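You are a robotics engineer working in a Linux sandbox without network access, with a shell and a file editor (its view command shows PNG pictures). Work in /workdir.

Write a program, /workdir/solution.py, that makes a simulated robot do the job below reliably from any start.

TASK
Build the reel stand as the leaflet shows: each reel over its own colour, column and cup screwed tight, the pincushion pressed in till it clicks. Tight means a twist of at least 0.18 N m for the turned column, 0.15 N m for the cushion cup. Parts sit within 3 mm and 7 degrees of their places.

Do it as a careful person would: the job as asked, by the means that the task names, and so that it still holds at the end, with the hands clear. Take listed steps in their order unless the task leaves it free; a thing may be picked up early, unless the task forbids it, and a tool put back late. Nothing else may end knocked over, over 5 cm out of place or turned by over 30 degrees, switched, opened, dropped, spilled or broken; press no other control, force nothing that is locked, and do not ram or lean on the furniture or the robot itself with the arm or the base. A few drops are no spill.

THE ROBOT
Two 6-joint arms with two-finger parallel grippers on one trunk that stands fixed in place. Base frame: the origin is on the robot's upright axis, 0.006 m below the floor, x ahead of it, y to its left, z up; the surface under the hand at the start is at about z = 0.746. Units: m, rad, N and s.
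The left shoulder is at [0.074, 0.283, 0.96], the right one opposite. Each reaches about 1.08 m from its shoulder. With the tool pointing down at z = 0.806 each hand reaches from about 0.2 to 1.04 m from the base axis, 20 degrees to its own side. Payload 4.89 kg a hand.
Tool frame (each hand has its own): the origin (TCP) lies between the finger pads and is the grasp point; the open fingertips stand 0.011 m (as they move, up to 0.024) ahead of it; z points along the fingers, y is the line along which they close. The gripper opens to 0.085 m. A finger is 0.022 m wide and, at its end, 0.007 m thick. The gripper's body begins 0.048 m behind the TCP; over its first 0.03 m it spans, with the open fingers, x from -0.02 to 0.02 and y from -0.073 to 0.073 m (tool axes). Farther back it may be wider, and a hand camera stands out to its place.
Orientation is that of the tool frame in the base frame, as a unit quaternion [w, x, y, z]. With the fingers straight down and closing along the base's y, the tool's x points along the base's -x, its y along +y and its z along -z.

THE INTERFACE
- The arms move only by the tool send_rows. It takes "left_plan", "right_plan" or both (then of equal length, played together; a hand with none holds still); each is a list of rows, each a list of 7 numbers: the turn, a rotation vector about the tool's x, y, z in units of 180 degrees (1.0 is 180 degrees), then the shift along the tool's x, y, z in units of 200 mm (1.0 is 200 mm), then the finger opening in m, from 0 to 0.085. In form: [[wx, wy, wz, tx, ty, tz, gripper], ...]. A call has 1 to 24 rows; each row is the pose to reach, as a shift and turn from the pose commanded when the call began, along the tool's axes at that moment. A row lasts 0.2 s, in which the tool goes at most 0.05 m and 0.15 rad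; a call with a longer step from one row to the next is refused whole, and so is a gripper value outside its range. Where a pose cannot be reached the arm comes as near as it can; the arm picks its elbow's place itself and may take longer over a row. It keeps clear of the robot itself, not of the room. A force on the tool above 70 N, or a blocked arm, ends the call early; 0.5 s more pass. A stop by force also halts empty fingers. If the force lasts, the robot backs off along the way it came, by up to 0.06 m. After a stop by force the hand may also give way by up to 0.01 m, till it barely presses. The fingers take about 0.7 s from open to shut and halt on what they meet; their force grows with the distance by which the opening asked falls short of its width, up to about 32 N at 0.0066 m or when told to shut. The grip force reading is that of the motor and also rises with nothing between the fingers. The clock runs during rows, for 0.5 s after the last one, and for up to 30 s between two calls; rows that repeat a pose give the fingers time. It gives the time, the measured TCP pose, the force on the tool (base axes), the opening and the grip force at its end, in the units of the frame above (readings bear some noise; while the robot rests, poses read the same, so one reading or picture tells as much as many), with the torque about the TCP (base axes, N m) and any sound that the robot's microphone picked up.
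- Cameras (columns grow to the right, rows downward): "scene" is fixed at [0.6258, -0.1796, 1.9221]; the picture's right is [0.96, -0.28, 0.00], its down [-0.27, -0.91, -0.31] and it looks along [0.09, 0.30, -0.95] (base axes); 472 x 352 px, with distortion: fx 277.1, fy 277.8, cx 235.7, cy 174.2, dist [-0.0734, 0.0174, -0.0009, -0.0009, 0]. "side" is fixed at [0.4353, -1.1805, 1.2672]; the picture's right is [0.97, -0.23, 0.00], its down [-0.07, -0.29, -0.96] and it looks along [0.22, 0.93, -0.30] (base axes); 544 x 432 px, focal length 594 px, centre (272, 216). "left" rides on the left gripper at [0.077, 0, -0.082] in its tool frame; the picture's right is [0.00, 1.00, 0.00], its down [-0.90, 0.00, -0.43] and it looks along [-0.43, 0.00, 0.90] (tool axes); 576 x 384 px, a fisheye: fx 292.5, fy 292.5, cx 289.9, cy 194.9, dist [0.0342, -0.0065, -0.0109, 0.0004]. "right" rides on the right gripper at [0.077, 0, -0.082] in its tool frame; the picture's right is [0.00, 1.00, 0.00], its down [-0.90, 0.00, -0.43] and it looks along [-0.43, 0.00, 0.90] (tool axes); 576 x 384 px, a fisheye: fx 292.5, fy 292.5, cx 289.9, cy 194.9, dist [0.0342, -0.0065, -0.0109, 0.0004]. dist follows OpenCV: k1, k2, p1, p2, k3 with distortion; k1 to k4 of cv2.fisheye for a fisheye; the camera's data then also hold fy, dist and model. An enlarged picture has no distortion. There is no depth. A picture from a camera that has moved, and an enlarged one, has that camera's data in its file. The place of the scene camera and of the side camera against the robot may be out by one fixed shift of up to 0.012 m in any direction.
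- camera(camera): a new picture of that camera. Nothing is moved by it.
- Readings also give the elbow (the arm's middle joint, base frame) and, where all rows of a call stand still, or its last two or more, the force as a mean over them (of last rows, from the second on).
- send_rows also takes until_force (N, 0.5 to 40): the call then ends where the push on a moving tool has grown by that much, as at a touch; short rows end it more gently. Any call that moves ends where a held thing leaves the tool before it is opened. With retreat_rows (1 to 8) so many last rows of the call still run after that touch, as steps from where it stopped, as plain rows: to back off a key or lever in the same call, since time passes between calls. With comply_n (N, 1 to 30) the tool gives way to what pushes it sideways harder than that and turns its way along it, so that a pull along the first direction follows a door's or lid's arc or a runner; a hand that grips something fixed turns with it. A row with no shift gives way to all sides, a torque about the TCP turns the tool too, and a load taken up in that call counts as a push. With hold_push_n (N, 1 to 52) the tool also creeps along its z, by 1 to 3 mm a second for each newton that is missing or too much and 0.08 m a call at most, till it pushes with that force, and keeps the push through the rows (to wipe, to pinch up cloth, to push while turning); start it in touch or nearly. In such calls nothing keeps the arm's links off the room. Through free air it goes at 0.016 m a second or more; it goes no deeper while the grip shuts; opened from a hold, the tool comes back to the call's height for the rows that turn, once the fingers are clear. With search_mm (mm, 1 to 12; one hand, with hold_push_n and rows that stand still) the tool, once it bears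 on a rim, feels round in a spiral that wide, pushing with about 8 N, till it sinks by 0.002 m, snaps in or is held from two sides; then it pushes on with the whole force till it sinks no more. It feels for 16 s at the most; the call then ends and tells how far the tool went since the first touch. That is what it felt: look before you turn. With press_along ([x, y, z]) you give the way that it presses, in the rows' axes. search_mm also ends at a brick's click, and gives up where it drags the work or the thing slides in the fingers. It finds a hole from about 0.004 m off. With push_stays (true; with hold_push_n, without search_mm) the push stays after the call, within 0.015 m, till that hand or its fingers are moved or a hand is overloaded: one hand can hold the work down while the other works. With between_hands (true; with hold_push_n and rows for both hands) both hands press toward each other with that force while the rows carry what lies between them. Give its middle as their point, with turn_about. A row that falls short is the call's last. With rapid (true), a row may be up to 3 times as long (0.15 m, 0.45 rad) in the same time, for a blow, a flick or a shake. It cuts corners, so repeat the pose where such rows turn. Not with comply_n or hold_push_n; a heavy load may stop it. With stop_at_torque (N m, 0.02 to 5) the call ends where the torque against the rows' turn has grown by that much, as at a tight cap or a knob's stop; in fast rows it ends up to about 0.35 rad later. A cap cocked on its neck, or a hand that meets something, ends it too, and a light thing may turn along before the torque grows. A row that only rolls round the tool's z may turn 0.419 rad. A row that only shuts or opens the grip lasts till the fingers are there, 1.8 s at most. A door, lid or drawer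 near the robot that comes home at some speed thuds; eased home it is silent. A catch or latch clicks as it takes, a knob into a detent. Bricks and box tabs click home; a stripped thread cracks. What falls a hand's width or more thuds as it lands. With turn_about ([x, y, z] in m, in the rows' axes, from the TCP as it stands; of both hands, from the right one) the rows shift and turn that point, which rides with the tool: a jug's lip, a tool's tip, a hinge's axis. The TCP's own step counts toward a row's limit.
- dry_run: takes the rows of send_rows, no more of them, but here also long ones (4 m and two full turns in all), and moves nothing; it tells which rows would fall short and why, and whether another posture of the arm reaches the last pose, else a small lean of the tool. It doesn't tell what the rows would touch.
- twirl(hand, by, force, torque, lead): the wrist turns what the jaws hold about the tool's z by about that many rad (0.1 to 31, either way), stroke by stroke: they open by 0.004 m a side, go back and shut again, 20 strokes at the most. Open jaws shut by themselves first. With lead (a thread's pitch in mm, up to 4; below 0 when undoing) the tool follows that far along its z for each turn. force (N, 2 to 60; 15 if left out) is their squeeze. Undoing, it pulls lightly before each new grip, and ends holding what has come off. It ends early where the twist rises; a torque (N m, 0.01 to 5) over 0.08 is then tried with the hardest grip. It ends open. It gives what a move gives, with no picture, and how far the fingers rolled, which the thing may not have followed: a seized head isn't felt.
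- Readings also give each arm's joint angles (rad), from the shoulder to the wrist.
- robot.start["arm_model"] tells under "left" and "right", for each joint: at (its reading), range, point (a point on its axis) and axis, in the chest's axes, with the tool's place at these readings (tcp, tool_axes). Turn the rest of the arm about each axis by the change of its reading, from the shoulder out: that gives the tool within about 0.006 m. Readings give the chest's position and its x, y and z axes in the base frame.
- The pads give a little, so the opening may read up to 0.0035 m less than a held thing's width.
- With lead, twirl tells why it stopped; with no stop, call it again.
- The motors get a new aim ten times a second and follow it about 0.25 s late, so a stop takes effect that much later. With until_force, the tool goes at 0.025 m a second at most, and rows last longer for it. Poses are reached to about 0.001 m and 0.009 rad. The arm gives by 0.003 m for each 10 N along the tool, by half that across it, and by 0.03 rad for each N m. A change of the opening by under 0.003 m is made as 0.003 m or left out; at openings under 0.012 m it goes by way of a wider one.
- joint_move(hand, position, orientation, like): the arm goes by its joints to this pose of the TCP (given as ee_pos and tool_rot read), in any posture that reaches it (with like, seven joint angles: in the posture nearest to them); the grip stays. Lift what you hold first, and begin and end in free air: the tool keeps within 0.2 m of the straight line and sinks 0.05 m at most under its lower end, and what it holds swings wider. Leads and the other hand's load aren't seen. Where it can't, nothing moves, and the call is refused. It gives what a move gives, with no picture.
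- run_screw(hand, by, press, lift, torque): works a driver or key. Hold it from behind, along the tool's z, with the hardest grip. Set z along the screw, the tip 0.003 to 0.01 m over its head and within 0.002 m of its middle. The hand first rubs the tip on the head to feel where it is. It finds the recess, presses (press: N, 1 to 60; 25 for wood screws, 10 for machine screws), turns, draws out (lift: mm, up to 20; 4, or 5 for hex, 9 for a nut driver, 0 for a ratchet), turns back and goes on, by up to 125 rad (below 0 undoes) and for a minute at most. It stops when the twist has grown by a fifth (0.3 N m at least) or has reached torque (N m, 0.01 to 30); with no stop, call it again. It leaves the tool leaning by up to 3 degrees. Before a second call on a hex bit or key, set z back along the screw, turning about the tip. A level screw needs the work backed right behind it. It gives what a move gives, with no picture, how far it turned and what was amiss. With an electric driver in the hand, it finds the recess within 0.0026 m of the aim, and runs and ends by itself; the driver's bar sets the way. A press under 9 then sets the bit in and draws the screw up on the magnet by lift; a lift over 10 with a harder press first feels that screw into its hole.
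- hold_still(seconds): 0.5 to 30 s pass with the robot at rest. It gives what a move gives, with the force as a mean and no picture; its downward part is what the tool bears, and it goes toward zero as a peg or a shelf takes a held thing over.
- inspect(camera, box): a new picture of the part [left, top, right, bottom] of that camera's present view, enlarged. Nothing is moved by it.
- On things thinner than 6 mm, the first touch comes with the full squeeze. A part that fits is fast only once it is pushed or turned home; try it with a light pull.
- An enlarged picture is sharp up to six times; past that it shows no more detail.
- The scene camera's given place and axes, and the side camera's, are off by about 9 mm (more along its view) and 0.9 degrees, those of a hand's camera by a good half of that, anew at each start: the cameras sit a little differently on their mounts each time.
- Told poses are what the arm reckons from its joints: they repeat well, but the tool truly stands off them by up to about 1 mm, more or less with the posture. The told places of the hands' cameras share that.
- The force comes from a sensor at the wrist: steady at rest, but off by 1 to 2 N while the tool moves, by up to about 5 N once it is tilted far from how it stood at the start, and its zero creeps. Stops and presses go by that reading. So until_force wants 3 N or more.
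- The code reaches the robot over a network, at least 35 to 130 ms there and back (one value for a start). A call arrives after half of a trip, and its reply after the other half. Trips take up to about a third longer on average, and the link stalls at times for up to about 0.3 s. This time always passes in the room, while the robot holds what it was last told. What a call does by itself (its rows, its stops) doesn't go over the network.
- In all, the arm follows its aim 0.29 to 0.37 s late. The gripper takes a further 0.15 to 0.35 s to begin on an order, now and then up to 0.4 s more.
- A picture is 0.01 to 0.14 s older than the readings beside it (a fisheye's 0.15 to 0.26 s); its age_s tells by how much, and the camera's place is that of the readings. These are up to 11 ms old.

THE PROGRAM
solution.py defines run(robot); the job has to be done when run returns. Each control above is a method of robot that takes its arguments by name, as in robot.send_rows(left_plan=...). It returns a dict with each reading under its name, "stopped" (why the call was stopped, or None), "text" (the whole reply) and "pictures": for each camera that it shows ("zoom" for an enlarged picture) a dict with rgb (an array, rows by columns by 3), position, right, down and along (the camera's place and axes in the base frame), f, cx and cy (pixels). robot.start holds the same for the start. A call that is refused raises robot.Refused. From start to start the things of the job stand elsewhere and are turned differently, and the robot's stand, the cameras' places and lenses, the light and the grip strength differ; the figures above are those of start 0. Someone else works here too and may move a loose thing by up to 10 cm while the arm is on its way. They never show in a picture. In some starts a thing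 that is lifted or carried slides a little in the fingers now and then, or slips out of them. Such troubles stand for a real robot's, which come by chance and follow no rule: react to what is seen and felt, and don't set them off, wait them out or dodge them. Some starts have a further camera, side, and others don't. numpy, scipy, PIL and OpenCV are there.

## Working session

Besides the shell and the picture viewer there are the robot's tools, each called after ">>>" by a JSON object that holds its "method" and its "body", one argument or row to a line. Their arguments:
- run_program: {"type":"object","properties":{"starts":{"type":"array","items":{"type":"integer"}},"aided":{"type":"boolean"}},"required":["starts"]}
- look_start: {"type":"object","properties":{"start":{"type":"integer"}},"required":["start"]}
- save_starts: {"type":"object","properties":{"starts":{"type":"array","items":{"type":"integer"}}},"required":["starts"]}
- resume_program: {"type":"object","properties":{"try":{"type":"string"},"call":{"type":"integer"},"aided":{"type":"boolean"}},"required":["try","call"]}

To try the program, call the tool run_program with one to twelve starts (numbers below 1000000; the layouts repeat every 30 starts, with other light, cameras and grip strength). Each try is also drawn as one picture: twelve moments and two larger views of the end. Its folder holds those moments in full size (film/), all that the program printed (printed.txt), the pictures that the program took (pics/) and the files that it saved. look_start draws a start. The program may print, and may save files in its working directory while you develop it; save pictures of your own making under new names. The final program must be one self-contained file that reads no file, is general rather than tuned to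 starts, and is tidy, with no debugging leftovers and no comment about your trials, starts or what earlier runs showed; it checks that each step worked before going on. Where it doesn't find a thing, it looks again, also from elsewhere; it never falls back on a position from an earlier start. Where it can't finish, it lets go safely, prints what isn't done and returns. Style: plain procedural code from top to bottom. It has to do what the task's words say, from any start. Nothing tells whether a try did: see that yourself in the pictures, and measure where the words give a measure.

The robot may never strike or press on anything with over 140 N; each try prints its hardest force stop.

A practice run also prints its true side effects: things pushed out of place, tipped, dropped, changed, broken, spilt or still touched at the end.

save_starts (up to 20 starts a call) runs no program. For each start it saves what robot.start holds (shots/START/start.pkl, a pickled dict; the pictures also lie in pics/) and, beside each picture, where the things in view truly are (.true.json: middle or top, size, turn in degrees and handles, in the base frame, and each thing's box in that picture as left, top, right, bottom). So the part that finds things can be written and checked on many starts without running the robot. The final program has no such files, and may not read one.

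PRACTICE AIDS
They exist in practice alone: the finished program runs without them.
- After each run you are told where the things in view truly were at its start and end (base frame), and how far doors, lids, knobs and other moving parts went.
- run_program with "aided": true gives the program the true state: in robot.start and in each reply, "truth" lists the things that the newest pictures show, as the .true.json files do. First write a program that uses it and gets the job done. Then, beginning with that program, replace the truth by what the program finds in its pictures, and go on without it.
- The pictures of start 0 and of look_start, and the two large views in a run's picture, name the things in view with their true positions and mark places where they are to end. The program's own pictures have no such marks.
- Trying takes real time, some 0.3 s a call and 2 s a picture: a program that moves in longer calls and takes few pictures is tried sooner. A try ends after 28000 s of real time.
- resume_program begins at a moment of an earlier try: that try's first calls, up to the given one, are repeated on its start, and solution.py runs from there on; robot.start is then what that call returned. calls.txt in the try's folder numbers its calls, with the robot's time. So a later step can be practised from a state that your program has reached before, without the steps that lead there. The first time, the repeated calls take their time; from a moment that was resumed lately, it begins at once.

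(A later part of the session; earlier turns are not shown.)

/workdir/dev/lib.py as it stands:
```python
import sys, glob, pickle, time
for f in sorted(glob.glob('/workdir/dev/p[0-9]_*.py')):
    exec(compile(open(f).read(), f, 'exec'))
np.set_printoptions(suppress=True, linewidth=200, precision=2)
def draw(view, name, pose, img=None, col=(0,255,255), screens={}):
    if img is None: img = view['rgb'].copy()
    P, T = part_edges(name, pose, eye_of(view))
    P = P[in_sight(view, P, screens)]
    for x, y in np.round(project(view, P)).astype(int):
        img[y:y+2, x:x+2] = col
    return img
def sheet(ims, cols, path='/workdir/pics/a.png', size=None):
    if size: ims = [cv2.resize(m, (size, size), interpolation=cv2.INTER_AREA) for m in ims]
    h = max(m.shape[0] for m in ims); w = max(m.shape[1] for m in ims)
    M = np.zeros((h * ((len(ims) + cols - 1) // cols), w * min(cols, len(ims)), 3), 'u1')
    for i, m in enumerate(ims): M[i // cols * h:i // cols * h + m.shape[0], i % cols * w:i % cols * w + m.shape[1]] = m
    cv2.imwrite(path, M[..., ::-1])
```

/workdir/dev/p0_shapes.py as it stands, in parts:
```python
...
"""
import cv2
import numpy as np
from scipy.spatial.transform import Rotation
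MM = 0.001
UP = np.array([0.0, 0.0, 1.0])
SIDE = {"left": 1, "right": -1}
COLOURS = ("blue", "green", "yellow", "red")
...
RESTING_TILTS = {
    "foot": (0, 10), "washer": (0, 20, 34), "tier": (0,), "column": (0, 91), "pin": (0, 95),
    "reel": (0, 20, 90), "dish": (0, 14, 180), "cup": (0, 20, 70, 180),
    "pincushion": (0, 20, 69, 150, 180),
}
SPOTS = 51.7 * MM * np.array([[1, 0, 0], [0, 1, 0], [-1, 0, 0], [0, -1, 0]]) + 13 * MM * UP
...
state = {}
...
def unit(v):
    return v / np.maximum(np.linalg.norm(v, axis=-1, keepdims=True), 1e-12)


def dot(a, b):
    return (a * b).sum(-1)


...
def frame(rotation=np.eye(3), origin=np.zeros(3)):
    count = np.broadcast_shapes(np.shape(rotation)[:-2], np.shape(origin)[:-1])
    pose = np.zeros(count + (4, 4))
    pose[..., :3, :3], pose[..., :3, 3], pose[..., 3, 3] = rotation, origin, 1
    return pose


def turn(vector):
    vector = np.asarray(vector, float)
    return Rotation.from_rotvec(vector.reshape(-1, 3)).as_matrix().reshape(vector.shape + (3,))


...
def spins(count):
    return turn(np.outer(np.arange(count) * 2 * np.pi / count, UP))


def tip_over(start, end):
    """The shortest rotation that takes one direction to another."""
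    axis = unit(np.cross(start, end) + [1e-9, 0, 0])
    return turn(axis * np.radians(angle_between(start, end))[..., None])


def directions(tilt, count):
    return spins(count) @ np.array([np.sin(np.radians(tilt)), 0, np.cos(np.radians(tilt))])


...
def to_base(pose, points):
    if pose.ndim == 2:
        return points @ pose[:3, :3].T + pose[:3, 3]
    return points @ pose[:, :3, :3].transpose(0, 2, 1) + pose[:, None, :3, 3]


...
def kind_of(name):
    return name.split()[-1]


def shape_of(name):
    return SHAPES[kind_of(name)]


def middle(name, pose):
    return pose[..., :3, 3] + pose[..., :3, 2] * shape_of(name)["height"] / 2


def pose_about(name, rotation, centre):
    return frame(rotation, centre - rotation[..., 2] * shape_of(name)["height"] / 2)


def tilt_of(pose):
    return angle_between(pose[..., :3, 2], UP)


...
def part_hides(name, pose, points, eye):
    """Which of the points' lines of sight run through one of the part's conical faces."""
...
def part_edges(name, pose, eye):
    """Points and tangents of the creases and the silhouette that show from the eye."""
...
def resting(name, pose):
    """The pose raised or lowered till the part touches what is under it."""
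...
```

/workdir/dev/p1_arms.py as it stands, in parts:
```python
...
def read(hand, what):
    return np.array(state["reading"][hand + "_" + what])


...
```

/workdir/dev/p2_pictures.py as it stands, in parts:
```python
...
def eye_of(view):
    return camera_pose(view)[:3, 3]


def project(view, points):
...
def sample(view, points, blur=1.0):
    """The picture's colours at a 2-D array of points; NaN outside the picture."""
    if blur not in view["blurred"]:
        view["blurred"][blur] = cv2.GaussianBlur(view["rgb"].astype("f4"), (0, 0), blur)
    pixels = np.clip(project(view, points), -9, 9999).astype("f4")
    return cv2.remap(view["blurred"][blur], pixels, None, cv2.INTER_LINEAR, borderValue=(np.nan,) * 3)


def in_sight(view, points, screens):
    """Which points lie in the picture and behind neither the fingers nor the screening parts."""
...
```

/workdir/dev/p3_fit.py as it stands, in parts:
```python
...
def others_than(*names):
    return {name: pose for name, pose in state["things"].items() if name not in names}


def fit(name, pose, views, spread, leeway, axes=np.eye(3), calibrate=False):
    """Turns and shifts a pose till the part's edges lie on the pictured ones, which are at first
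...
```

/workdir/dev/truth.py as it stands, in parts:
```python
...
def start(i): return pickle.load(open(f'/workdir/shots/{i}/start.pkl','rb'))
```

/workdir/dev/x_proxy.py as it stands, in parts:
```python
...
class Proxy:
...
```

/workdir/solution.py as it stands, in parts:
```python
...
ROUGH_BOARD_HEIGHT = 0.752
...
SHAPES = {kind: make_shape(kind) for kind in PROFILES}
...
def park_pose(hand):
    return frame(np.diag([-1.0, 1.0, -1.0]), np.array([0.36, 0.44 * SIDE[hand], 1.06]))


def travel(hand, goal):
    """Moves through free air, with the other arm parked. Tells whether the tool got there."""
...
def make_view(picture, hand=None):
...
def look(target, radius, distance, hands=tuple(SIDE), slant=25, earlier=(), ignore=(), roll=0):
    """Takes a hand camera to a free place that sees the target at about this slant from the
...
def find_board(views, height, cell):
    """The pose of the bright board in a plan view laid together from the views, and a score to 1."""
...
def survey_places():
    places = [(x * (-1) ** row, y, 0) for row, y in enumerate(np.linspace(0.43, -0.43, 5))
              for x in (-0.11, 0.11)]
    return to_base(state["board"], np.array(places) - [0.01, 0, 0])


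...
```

View /workdir/pics/a.png

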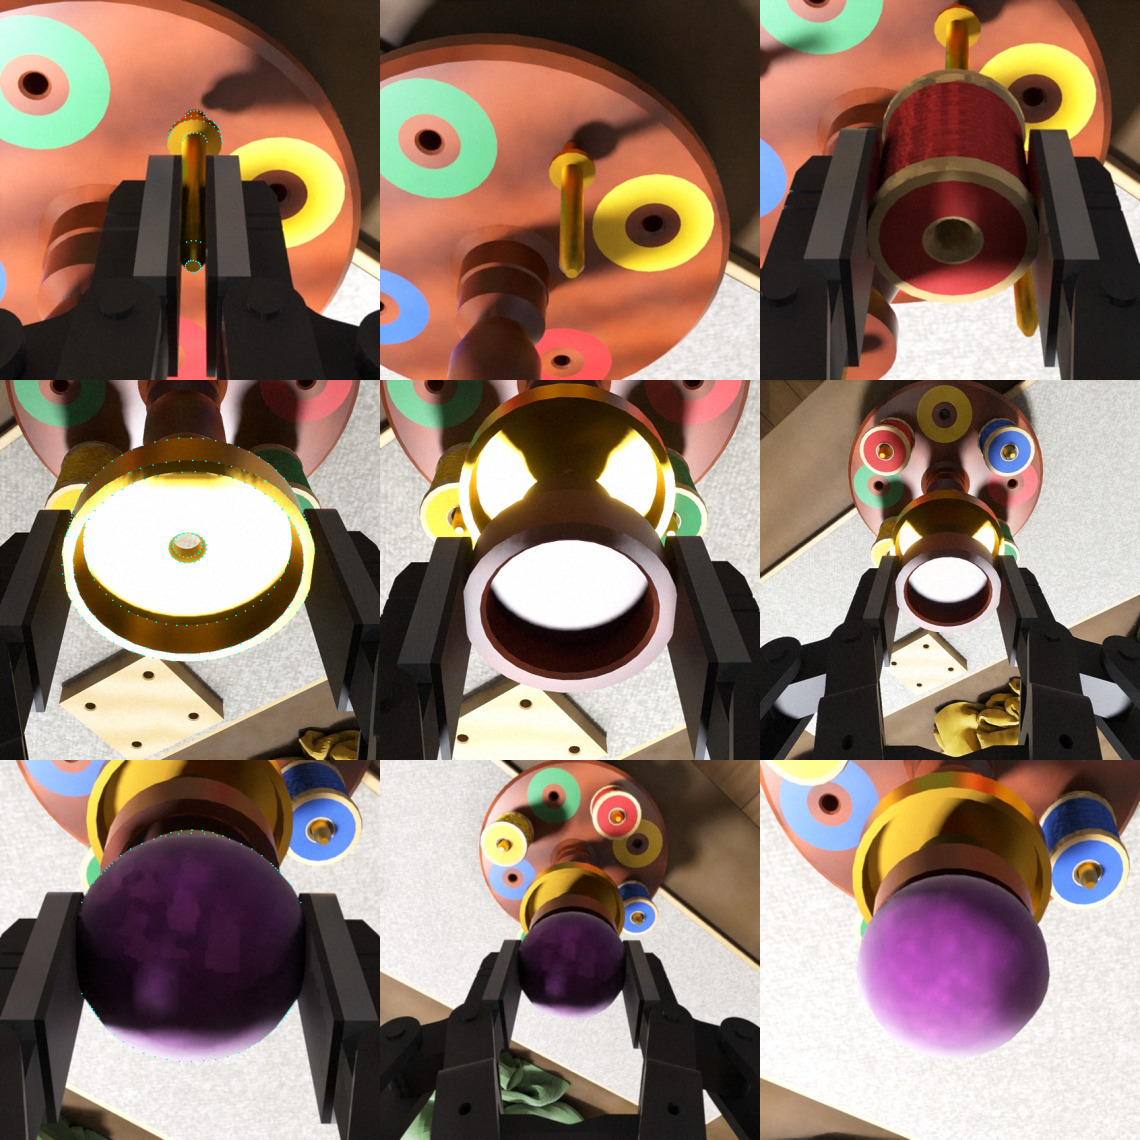

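```bash
cd /workdir && cat > /tmp/t3.py <<'EOF'
exec(open('/workdir/dev/lib.py').read())
ims=[]
for r,k in (('007_start2',6),('008_start5',9),('008_start29',6),('008_start15',3),('008_start26',0),('008_start6',7),('008_start28',9),('008_start33',4),('008_start13',0)):
    S=pickle.load(open(f'/workdir/runs/{r}/survey.pkl','rb')); ims.append(S['views'][k]['rgb'])
sheet(ims,3,size=420)
EOF
python3 /tmp/t3.py
```

```text
(no output)
```

View /workdir/pics/a.png

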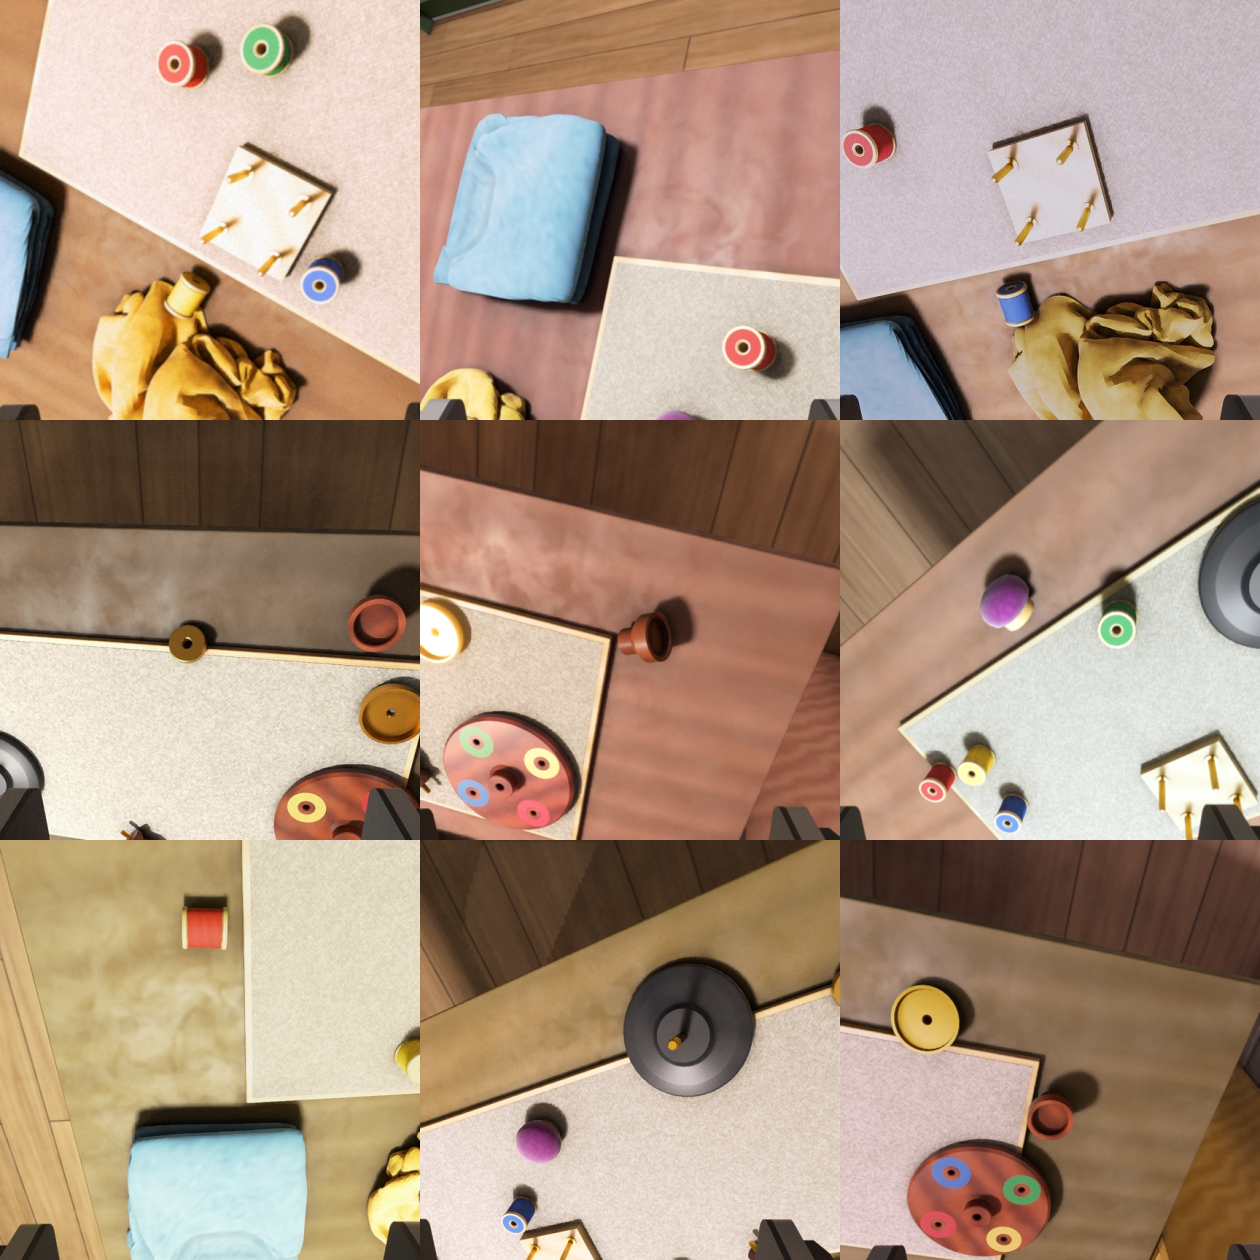

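```bash
cd /workdir && cat > dev/p4_search.py <<'EOF'
# ---------------------------------------------------------------- searching pictures for a part

# Hue and its spread in degrees, and the least saturation.
TINTS = {"b": (42, 16, 0.45), "w": (12, 14, 0.4), "v": (300, 30, 0.3), "c": (40, 25, 0.05),
         "blue": (222, 22, 0.3), "green": (138, 35, 0.25), "yellow": (50, 14, 0.35), "red": (358, 12, 0.4)}


def colour_match(material, colours):
    """From 0 to 1, how well each colour of a 2-D array suits the material."""
    hue, saturation, value = cv2.split(cv2.cvtColor(np.nan_to_num(colours), cv2.COLOR_RGB2HSV))
    if material == "i":
        return np.clip((0.5 - saturation) / 0.2, 0, 1) * np.clip((170 - value) / 50, 0, 1) * (value > 0)
    tint, spread, least = TINTS[material]
    suits = np.exp(-(((hue - tint + 180) % 360 - 180) / spread) ** 4) * np.clip(2 * saturation / least - 1, 0, 1)
    return np.maximum(suits, 0.4 * (np.nan_to_num(colours).min(2) > 240))


def facing_skin(name, pose, eye):
    """Surface points that show from the eye, and their materials."""
    shape = shape_of(name)
    points, normals = to_base(pose, shape["skin"][:, :3]), shape["skin"][:, 3:] @ pose[:3, :3].T
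    shown = (dot(normals, unit(eye - points)) > 0.3) & ~part_hides(name, pose, points, eye)
    return points[shown], np.where(shape["materials"] == "t", name.split()[0], shape["materials"])[shown]


@functools.cache
def template(name, angle):
    """The part's edges and skin as complex numbers in mm, seen at this angle to its axis."""
    pose, eye = pose_about(name, turn([0, np.radians(angle), 0]), np.zeros(3)), 0.3 * UP

    def flat(points):
        return (points[:, 0] + 1j * points[:, 1]) / (1 - points[:, 2] / eye[2]) / MM

    points, tangents = part_edges(name, pose, eye)
    skin, materials = facing_skin(name, pose, eye)
    some, few = (np.linspace(0, len(these) - 1, count).astype(int) for these, count in ((points, 90), (skin, 30)))
    return flat(points[some]), (flat(points + MM * tangents) - flat(points))[some], flat(skin[few]), materials[few]


def match(name, view, place, reach, axes):
    """Slides the part's template over the picture round a place, for each direction of its axis.
    Gives the scores and the lines of sight on which the part's middle then lies."""
    eye, shape = eye_of(view), shape_of(name)
    plane = tip_over(UP, unit(eye - place))
    size, reach = int(1.15 * shape["size"] / MM) + 2, int(reach / MM)
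    steps = np.arange(-size - reach, size + reach + 1) * MM
    blur = max(round(0.5 * MM * view["f"] / np.linalg.norm(eye - place)), 0.7)
    patch = sample(view, place + np.dstack(np.meshgrid(steps, steps)) @ plane[:, :2].T, blur)
    down, right = np.nan_to_num(np.gradient(patch, axis=(0, 1)))
    edges = cv2.GaussianBlur(np.dstack([dot(down, down) - dot(right, right), -2 * dot(down, right)]), (0, 0), 0.6)
    strength = np.linalg.norm(edges, axis=2) + 1e-6
    clear = strength / (strength + (3 + 0.03 * np.nan_to_num(patch).mean(2)) ** 2)
    layers = np.array([cv2.dilate(clear * np.maximum(edges @ way[:2].astype("f4") / strength, 0) ** 2, None)
                       for way in directions(90, 12)])
    materials = sorted({name.split()[0] if material == "t" else material for material in shape["materials"]})
    layers = [*np.maximum(layers - 0.5 * np.roll(layers, 6, 0), 0), *(colour_match(m, patch) for m in materials)]
    windows = sliding_window_view((np.array(layers) * 255).astype("u1"), (2 * reach + 1,) * 2, (1, 2))

    def mean_under(layer, points):
        points = np.round(points) + size * (1 + 1j)
        return windows[layer, points.imag.astype(int), points.real.astype(int)].sum(0, "u2") / (255 * len(points))

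    scores, shifts = [], []
    for x, y, z in axes @ plane:
        points, tangents, skin, skin_materials = template(name, 5 * round(np.degrees(np.arctan2(np.hypot(x, y), z)) / 5))
        turned = np.exp(1j * np.arctan2(y, x))
        outline = mean_under(np.round(np.angle(tangents * turned) * 12 / np.pi).astype(int) % 12, points * turned)
        colour = mean_under(np.searchsorted(materials, skin_materials), skin * turned)
        _, score, _, peak = cv2.minMaxLoc(outline * (0.2 + 0.8 * colour))
        scores.append(score)
        shifts.append(peak)
    return np.array(scores), unit(place + (np.array(shifts) - reach) * MM @ plane[:, :2].T - eye)


def likeness(name, pose, views, edges_found):
    """From 0 to 1, how much the pictures look like the part at this pose, by edges and colours."""
    scores, weights = [], []
    for view, found in zip(views, edges_found):
        skin, materials = facing_skin(name, pose, eye_of(view))
        shown, colours = in_sight(view, skin, others_than(name)), sample(view, skin[None])
        suits = sum(colour_match(m, colours)[0] * (materials == m) for m in set(materials))
        scores.append(found * (0.2 + 0.8 * dot(suits, shown) / max(shown.sum(), 1)))
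        weights.append(shown.mean() ** 2)
    return dot(np.array(scores), weights) / max(sum(weights), 0.3)


def resting_axes(name):
    size = shape_of(name)["size"]
    return np.vstack([directions(tilt, 1 + int(1100 * size * np.sin(np.radians(tilt))))
                      for tilt in RESTING_TILTS[kind_of(name)]])


def spot_scores(pose, views):
    """How well each of the tier's four spots (rows) suits each colour (columns)."""
    rings = to_base(pose, SPOTS[:, None] + 14 * MM * directions(90, 12))
    return np.array([sum(colour_match(colour, sample(view, rings)).mean(1) for view in views)
                     for colour in COLOURS]).T


def search(name, views, places, reach):
    """The likeliest resting pose of the part near these places, and its likeness."""
    axes, shape, others, guesses = resting_axes(name), shape_of(name), others_than(name), []
    for place in places:
        seeing = [view for view in views if in_sight(view, place[None], {})[0]]
        for view in sorted(seeing, key=lambda v: np.linalg.norm(project(v, place) - [v["cx"], v["cy"]]))[:2]:
            scores, sights = match(name, view, place, reach, axes)
            guesses += [(scores[i], axes[i], eye_of(view), sights[i], place) for i in np.argsort(-scores)[:2]]
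    found = [(0.0, None)]
    for _, axis, eye, sight, centre in sorted(guesses, key=lambda guess: -guess[0]):
        for _ in range(3):
            centre = eye + sight * (centre[2] - eye[2]) / sight[2]
            pose = pose_about(name, tip_over(UP, axis), centre)
            centre = middle(name, resting(name, pose))
        if any(np.linalg.norm((centre - middle(other, at))[:2]) < shape_of(other)["radius"] + 3 * MM for other, at in others.items()):
            continue
        seeing = [view for view in views if in_sight(view, centre[None], {})[0]]
        if not seeing:
            continue
        if name == "tier":
            pose = max(pose @ frame(spins(120)[:30]), key=lambda turned: spot_scores(turned, seeing).max(0).sum())
        pose, edges_found = fit(name, pose, seeing, 3 * MM, [0.1, 0.1, 0.1, 0.004, 0.004, 0.002])
        found.append((likeness(name, pose, seeing, edges_found), pose))
        if len(found) > 8:
            break
    return sorted(found, key=lambda one: -one[0])


EOF
sed -i 's/^import cv2$/import functools\n\nimport cv2/; s/^import numpy as np$/import numpy as np\nfrom numpy.lib.stride_tricks import sliding_window_view/' dev/p0_shapes.py
cat > /tmp/t4.py <<'EOF'
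exec(open('/workdir/dev/lib.py').read())
for f in sorted(glob.glob('/workdir/runs/00[78]_*/survey.pkl')):
    S=pickle.load(open(f,'rb')); state.update(things={},camera_error={h:np.eye(4) for h in SIDE},board=S['board'])
    places=to_base(S['board'],np.array([(x,y,.015) for x in np.arange(-.2,.21,.08) for y in np.arange(-.52,.53,.08)]))
    t0=time.time(); n='foot'; R=search(n,S['views'],places,.045)
    t=[o for o in S['truth'] if o['name'].endswith(n)][0]
    print(f.split('/')[3],round(time.time()-t0,1),[(round(s,2),round(np.linalg.norm(middle(n,p)-t['centre'])*1e3),round(tilt_of(p))) for s,p in [(float(s),p) for s,p in R[:-1]]],t['tilt'])
EOF
python3 /tmp/t4.py
```

```text
007_start19 4.6 [(0.52, 2, 5), (0.32, 6, 12), (0.32, 3, 6), (0.29, 3, 10), (0.07, 400, 9), (0.07, 394, 10), (0.07, 389, 11), (0.07, 396, 9)] 0
007_start2 4.2 [(0.44, 11, 7), (0.23, 12, 9), (0.08, 404, 10), (0.07, 360, 10), (0.06, 417, 12), (0.06, 360, 11), (0.04, 426, 2), (0.04, 468, 10)] 0
008_start13 4.3 [(0.33, 12, 7), (0.32, 12, 7), (0.32, 10, 8), (0.28, 12, 7), (0.23, 17, 10), (0.2, 23, 9), (0.18, 21, 9), (0.07, 356, 10)] 0
008_start15 4.3 [(0.6, 7, 0), (0.36, 5, 7), (0.31, 7, 8), (0.26, 17, 5), (0.13, 188, 10), (0.13, 197, 10), (0.12, 204, 9), (0.05, 422, 11)] 0
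008_start26 4.4 [(0.69, 7, 0), (0.69, 7, 0), (0.33, 8, 9), (0.26, 14, 11), (0.08, 281, 11), (0.08, 280, 11), (0.08, 306, 8), (0.07, 320, 11)] 0
008_start28 4.3 [(0.42, 15, 5), (0.4, 15, 5), (0.39, 12, 8), (0.26, 26, 7), (0.21, 27, 10), (0.18, 30, 11), (0.15, 28, 8), (0.06, 415, 10)] 0
008_start29 4.4 [(0.13, 17, 7), (0.08, 415, 10), (0.08, 370, 11), (0.07, 410, 11), (0.07, 369, 10), (0.07, 395, 10), (0.06, 391, 10), (0.06, 426, 8)] 10
008_start31 4.6 [(0.35, 8, 3), (0.28, 10, 2), (0.21, 9, 2), (0.18, 24, 10), (0.17, 27, 10), (0.08, 265, 11), (0.07, 285, 10), (0.06, 279, 10)] 0
008_start33 4.6 [(0.44, 11, 9), (0.42, 7, 9), (0.41, 13, 9), (0.24, 22, 11), (0.23, 21, 14), (0.08, 277, 10), (0.07, 374, 9), (0.04, 391, 11)] 10
008_start5 4.4 [(0.51, 8, 3), (0.39, 10, 7), (0.1, 281, 11), (0.09, 277, 10), (0.09, 302, 11), (0.09, 279, 10), (0.08, 271, 11), (0.04, 425, 10)] 0
008_start6 4.1 [(0.38, 8, 8), (0.35, 11, 11), (0.23, 14, 8), (0.2, 6, 6), (0.2, 13, 10), (0.05, 214, 2), (0.05, 455, 10), (0.04, 485, 11)] 0
008_start9 4.4 [(0.66, 2, 0), (0.42, 3, 7), (0.34, 2, 8), (0.29, 2, 7), (0.1, 219, 11), (0.1, 220, 9), (0.1, 231, 10), (0.09, 236, 10)] 0
```

```bash
cd /workdir && cat > /tmp/e3.py <<'EOF'
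def run(robot):
    robot = Proxy(robot)
    state.update(robot=robot, reading=robot.start, things={}, held={}, camera_error={h: np.eye(4) for h in SIDE}, working=None, opening={h: .085 for h in SIDE})
    state['lens'] = {h: make_view(robot.start['pictures'][h], h) for h in SIDE}
    ALL = []
    note = robot.note
    def note2(r):
        note(r)
        if r.get('truth'):
            D['last'] = r['truth']
            for t in r['truth']:
                if not any(t['name'] == o['name'] and np.linalg.norm(np.subtract(t['centre'], o['centre'])) < .01 for o in ALL): ALL.append(t)
    robot.note = note2
    D = dict(truth=ALL, lens=state['lens'], calib={}, close=[]); note2(robot.start)
    def lk(*a, **k):
        v = look(*a, **k)
        if v: v['truth'] = D['last']
        return v
    for h in SIDE:
        state['working'] = None
        travel(h, park_pose(h))
    state['working'] = None
    D['scene'] = make_view(robot.camera(camera='scene')['pictures']['scene'])
    sc, state['board'] = find_board([D['scene']], ROUGH_BOARD_HEIGHT, .005); D['board'] = state['board']
    D['views'] = [v for v in (lk(p, .17, .42, slant=24) for p in survey_places()) if v]
    parts = [t for t in ALL if t['name'].split()[-1] in SHAPES]
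    for i, t in enumerate(parts):
        n = t['name'].split()[-1]; n = n if n == 'foot' else '%d %s' % (i, n)
        state['things'][n] = pose_about(n, np.eye(3), np.array(t['centre']))
    c = middle('foot', state['things']['foot']) + np.random.randn(3) * .005
    for h in sorted(SIDE, key=lambda h: h != state['working']):
        vs = []
        for slant, roll in ((40, -1.5), (15, -.7), (45, .01), (40, 1.5), (30, .7)):
            v = lk(c, .09, .22, (h,), slant, vs, ['foot'], roll)
            if v: vs.append(v)
        D['calib'][h] = vs
    for n, p in sorted(state['things'].items(), key=lambda o: o[1][1, 3] * -SIDE[state['working']]):
        if n == 'foot': continue
        vs = []; c = middle(n, p) + np.random.randn(3) * .002
        for slant in (38, 22):
            v = lk(c, shape_of(n)['size'] + .03, .16 + shape_of(n)['size'], ('left' if c[1] > 0 else 'right',), slant, vs, [n])
            if v: vs.append(v)
        D['close'].append((n, c, vs))
    D['scene']['blurred'] = {}
    print(round(sc, 2), ''.join(v['hand'][0] for v in D['views']), [len(v) for v in D['calib'].values()], ''.join(str(len(c[2])) for c in D['close']))
    pickle.dump(D, open('data.pkl', 'wb'))
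EOF
cat dev/p[0-9]_*.py dev/x_proxy.py /tmp/e3.py > solution.py; python3 -c "import solution"; df -h /workdir | tail -1
```

```text
/dev/vda        252G  3.1G   79G   4% /
```

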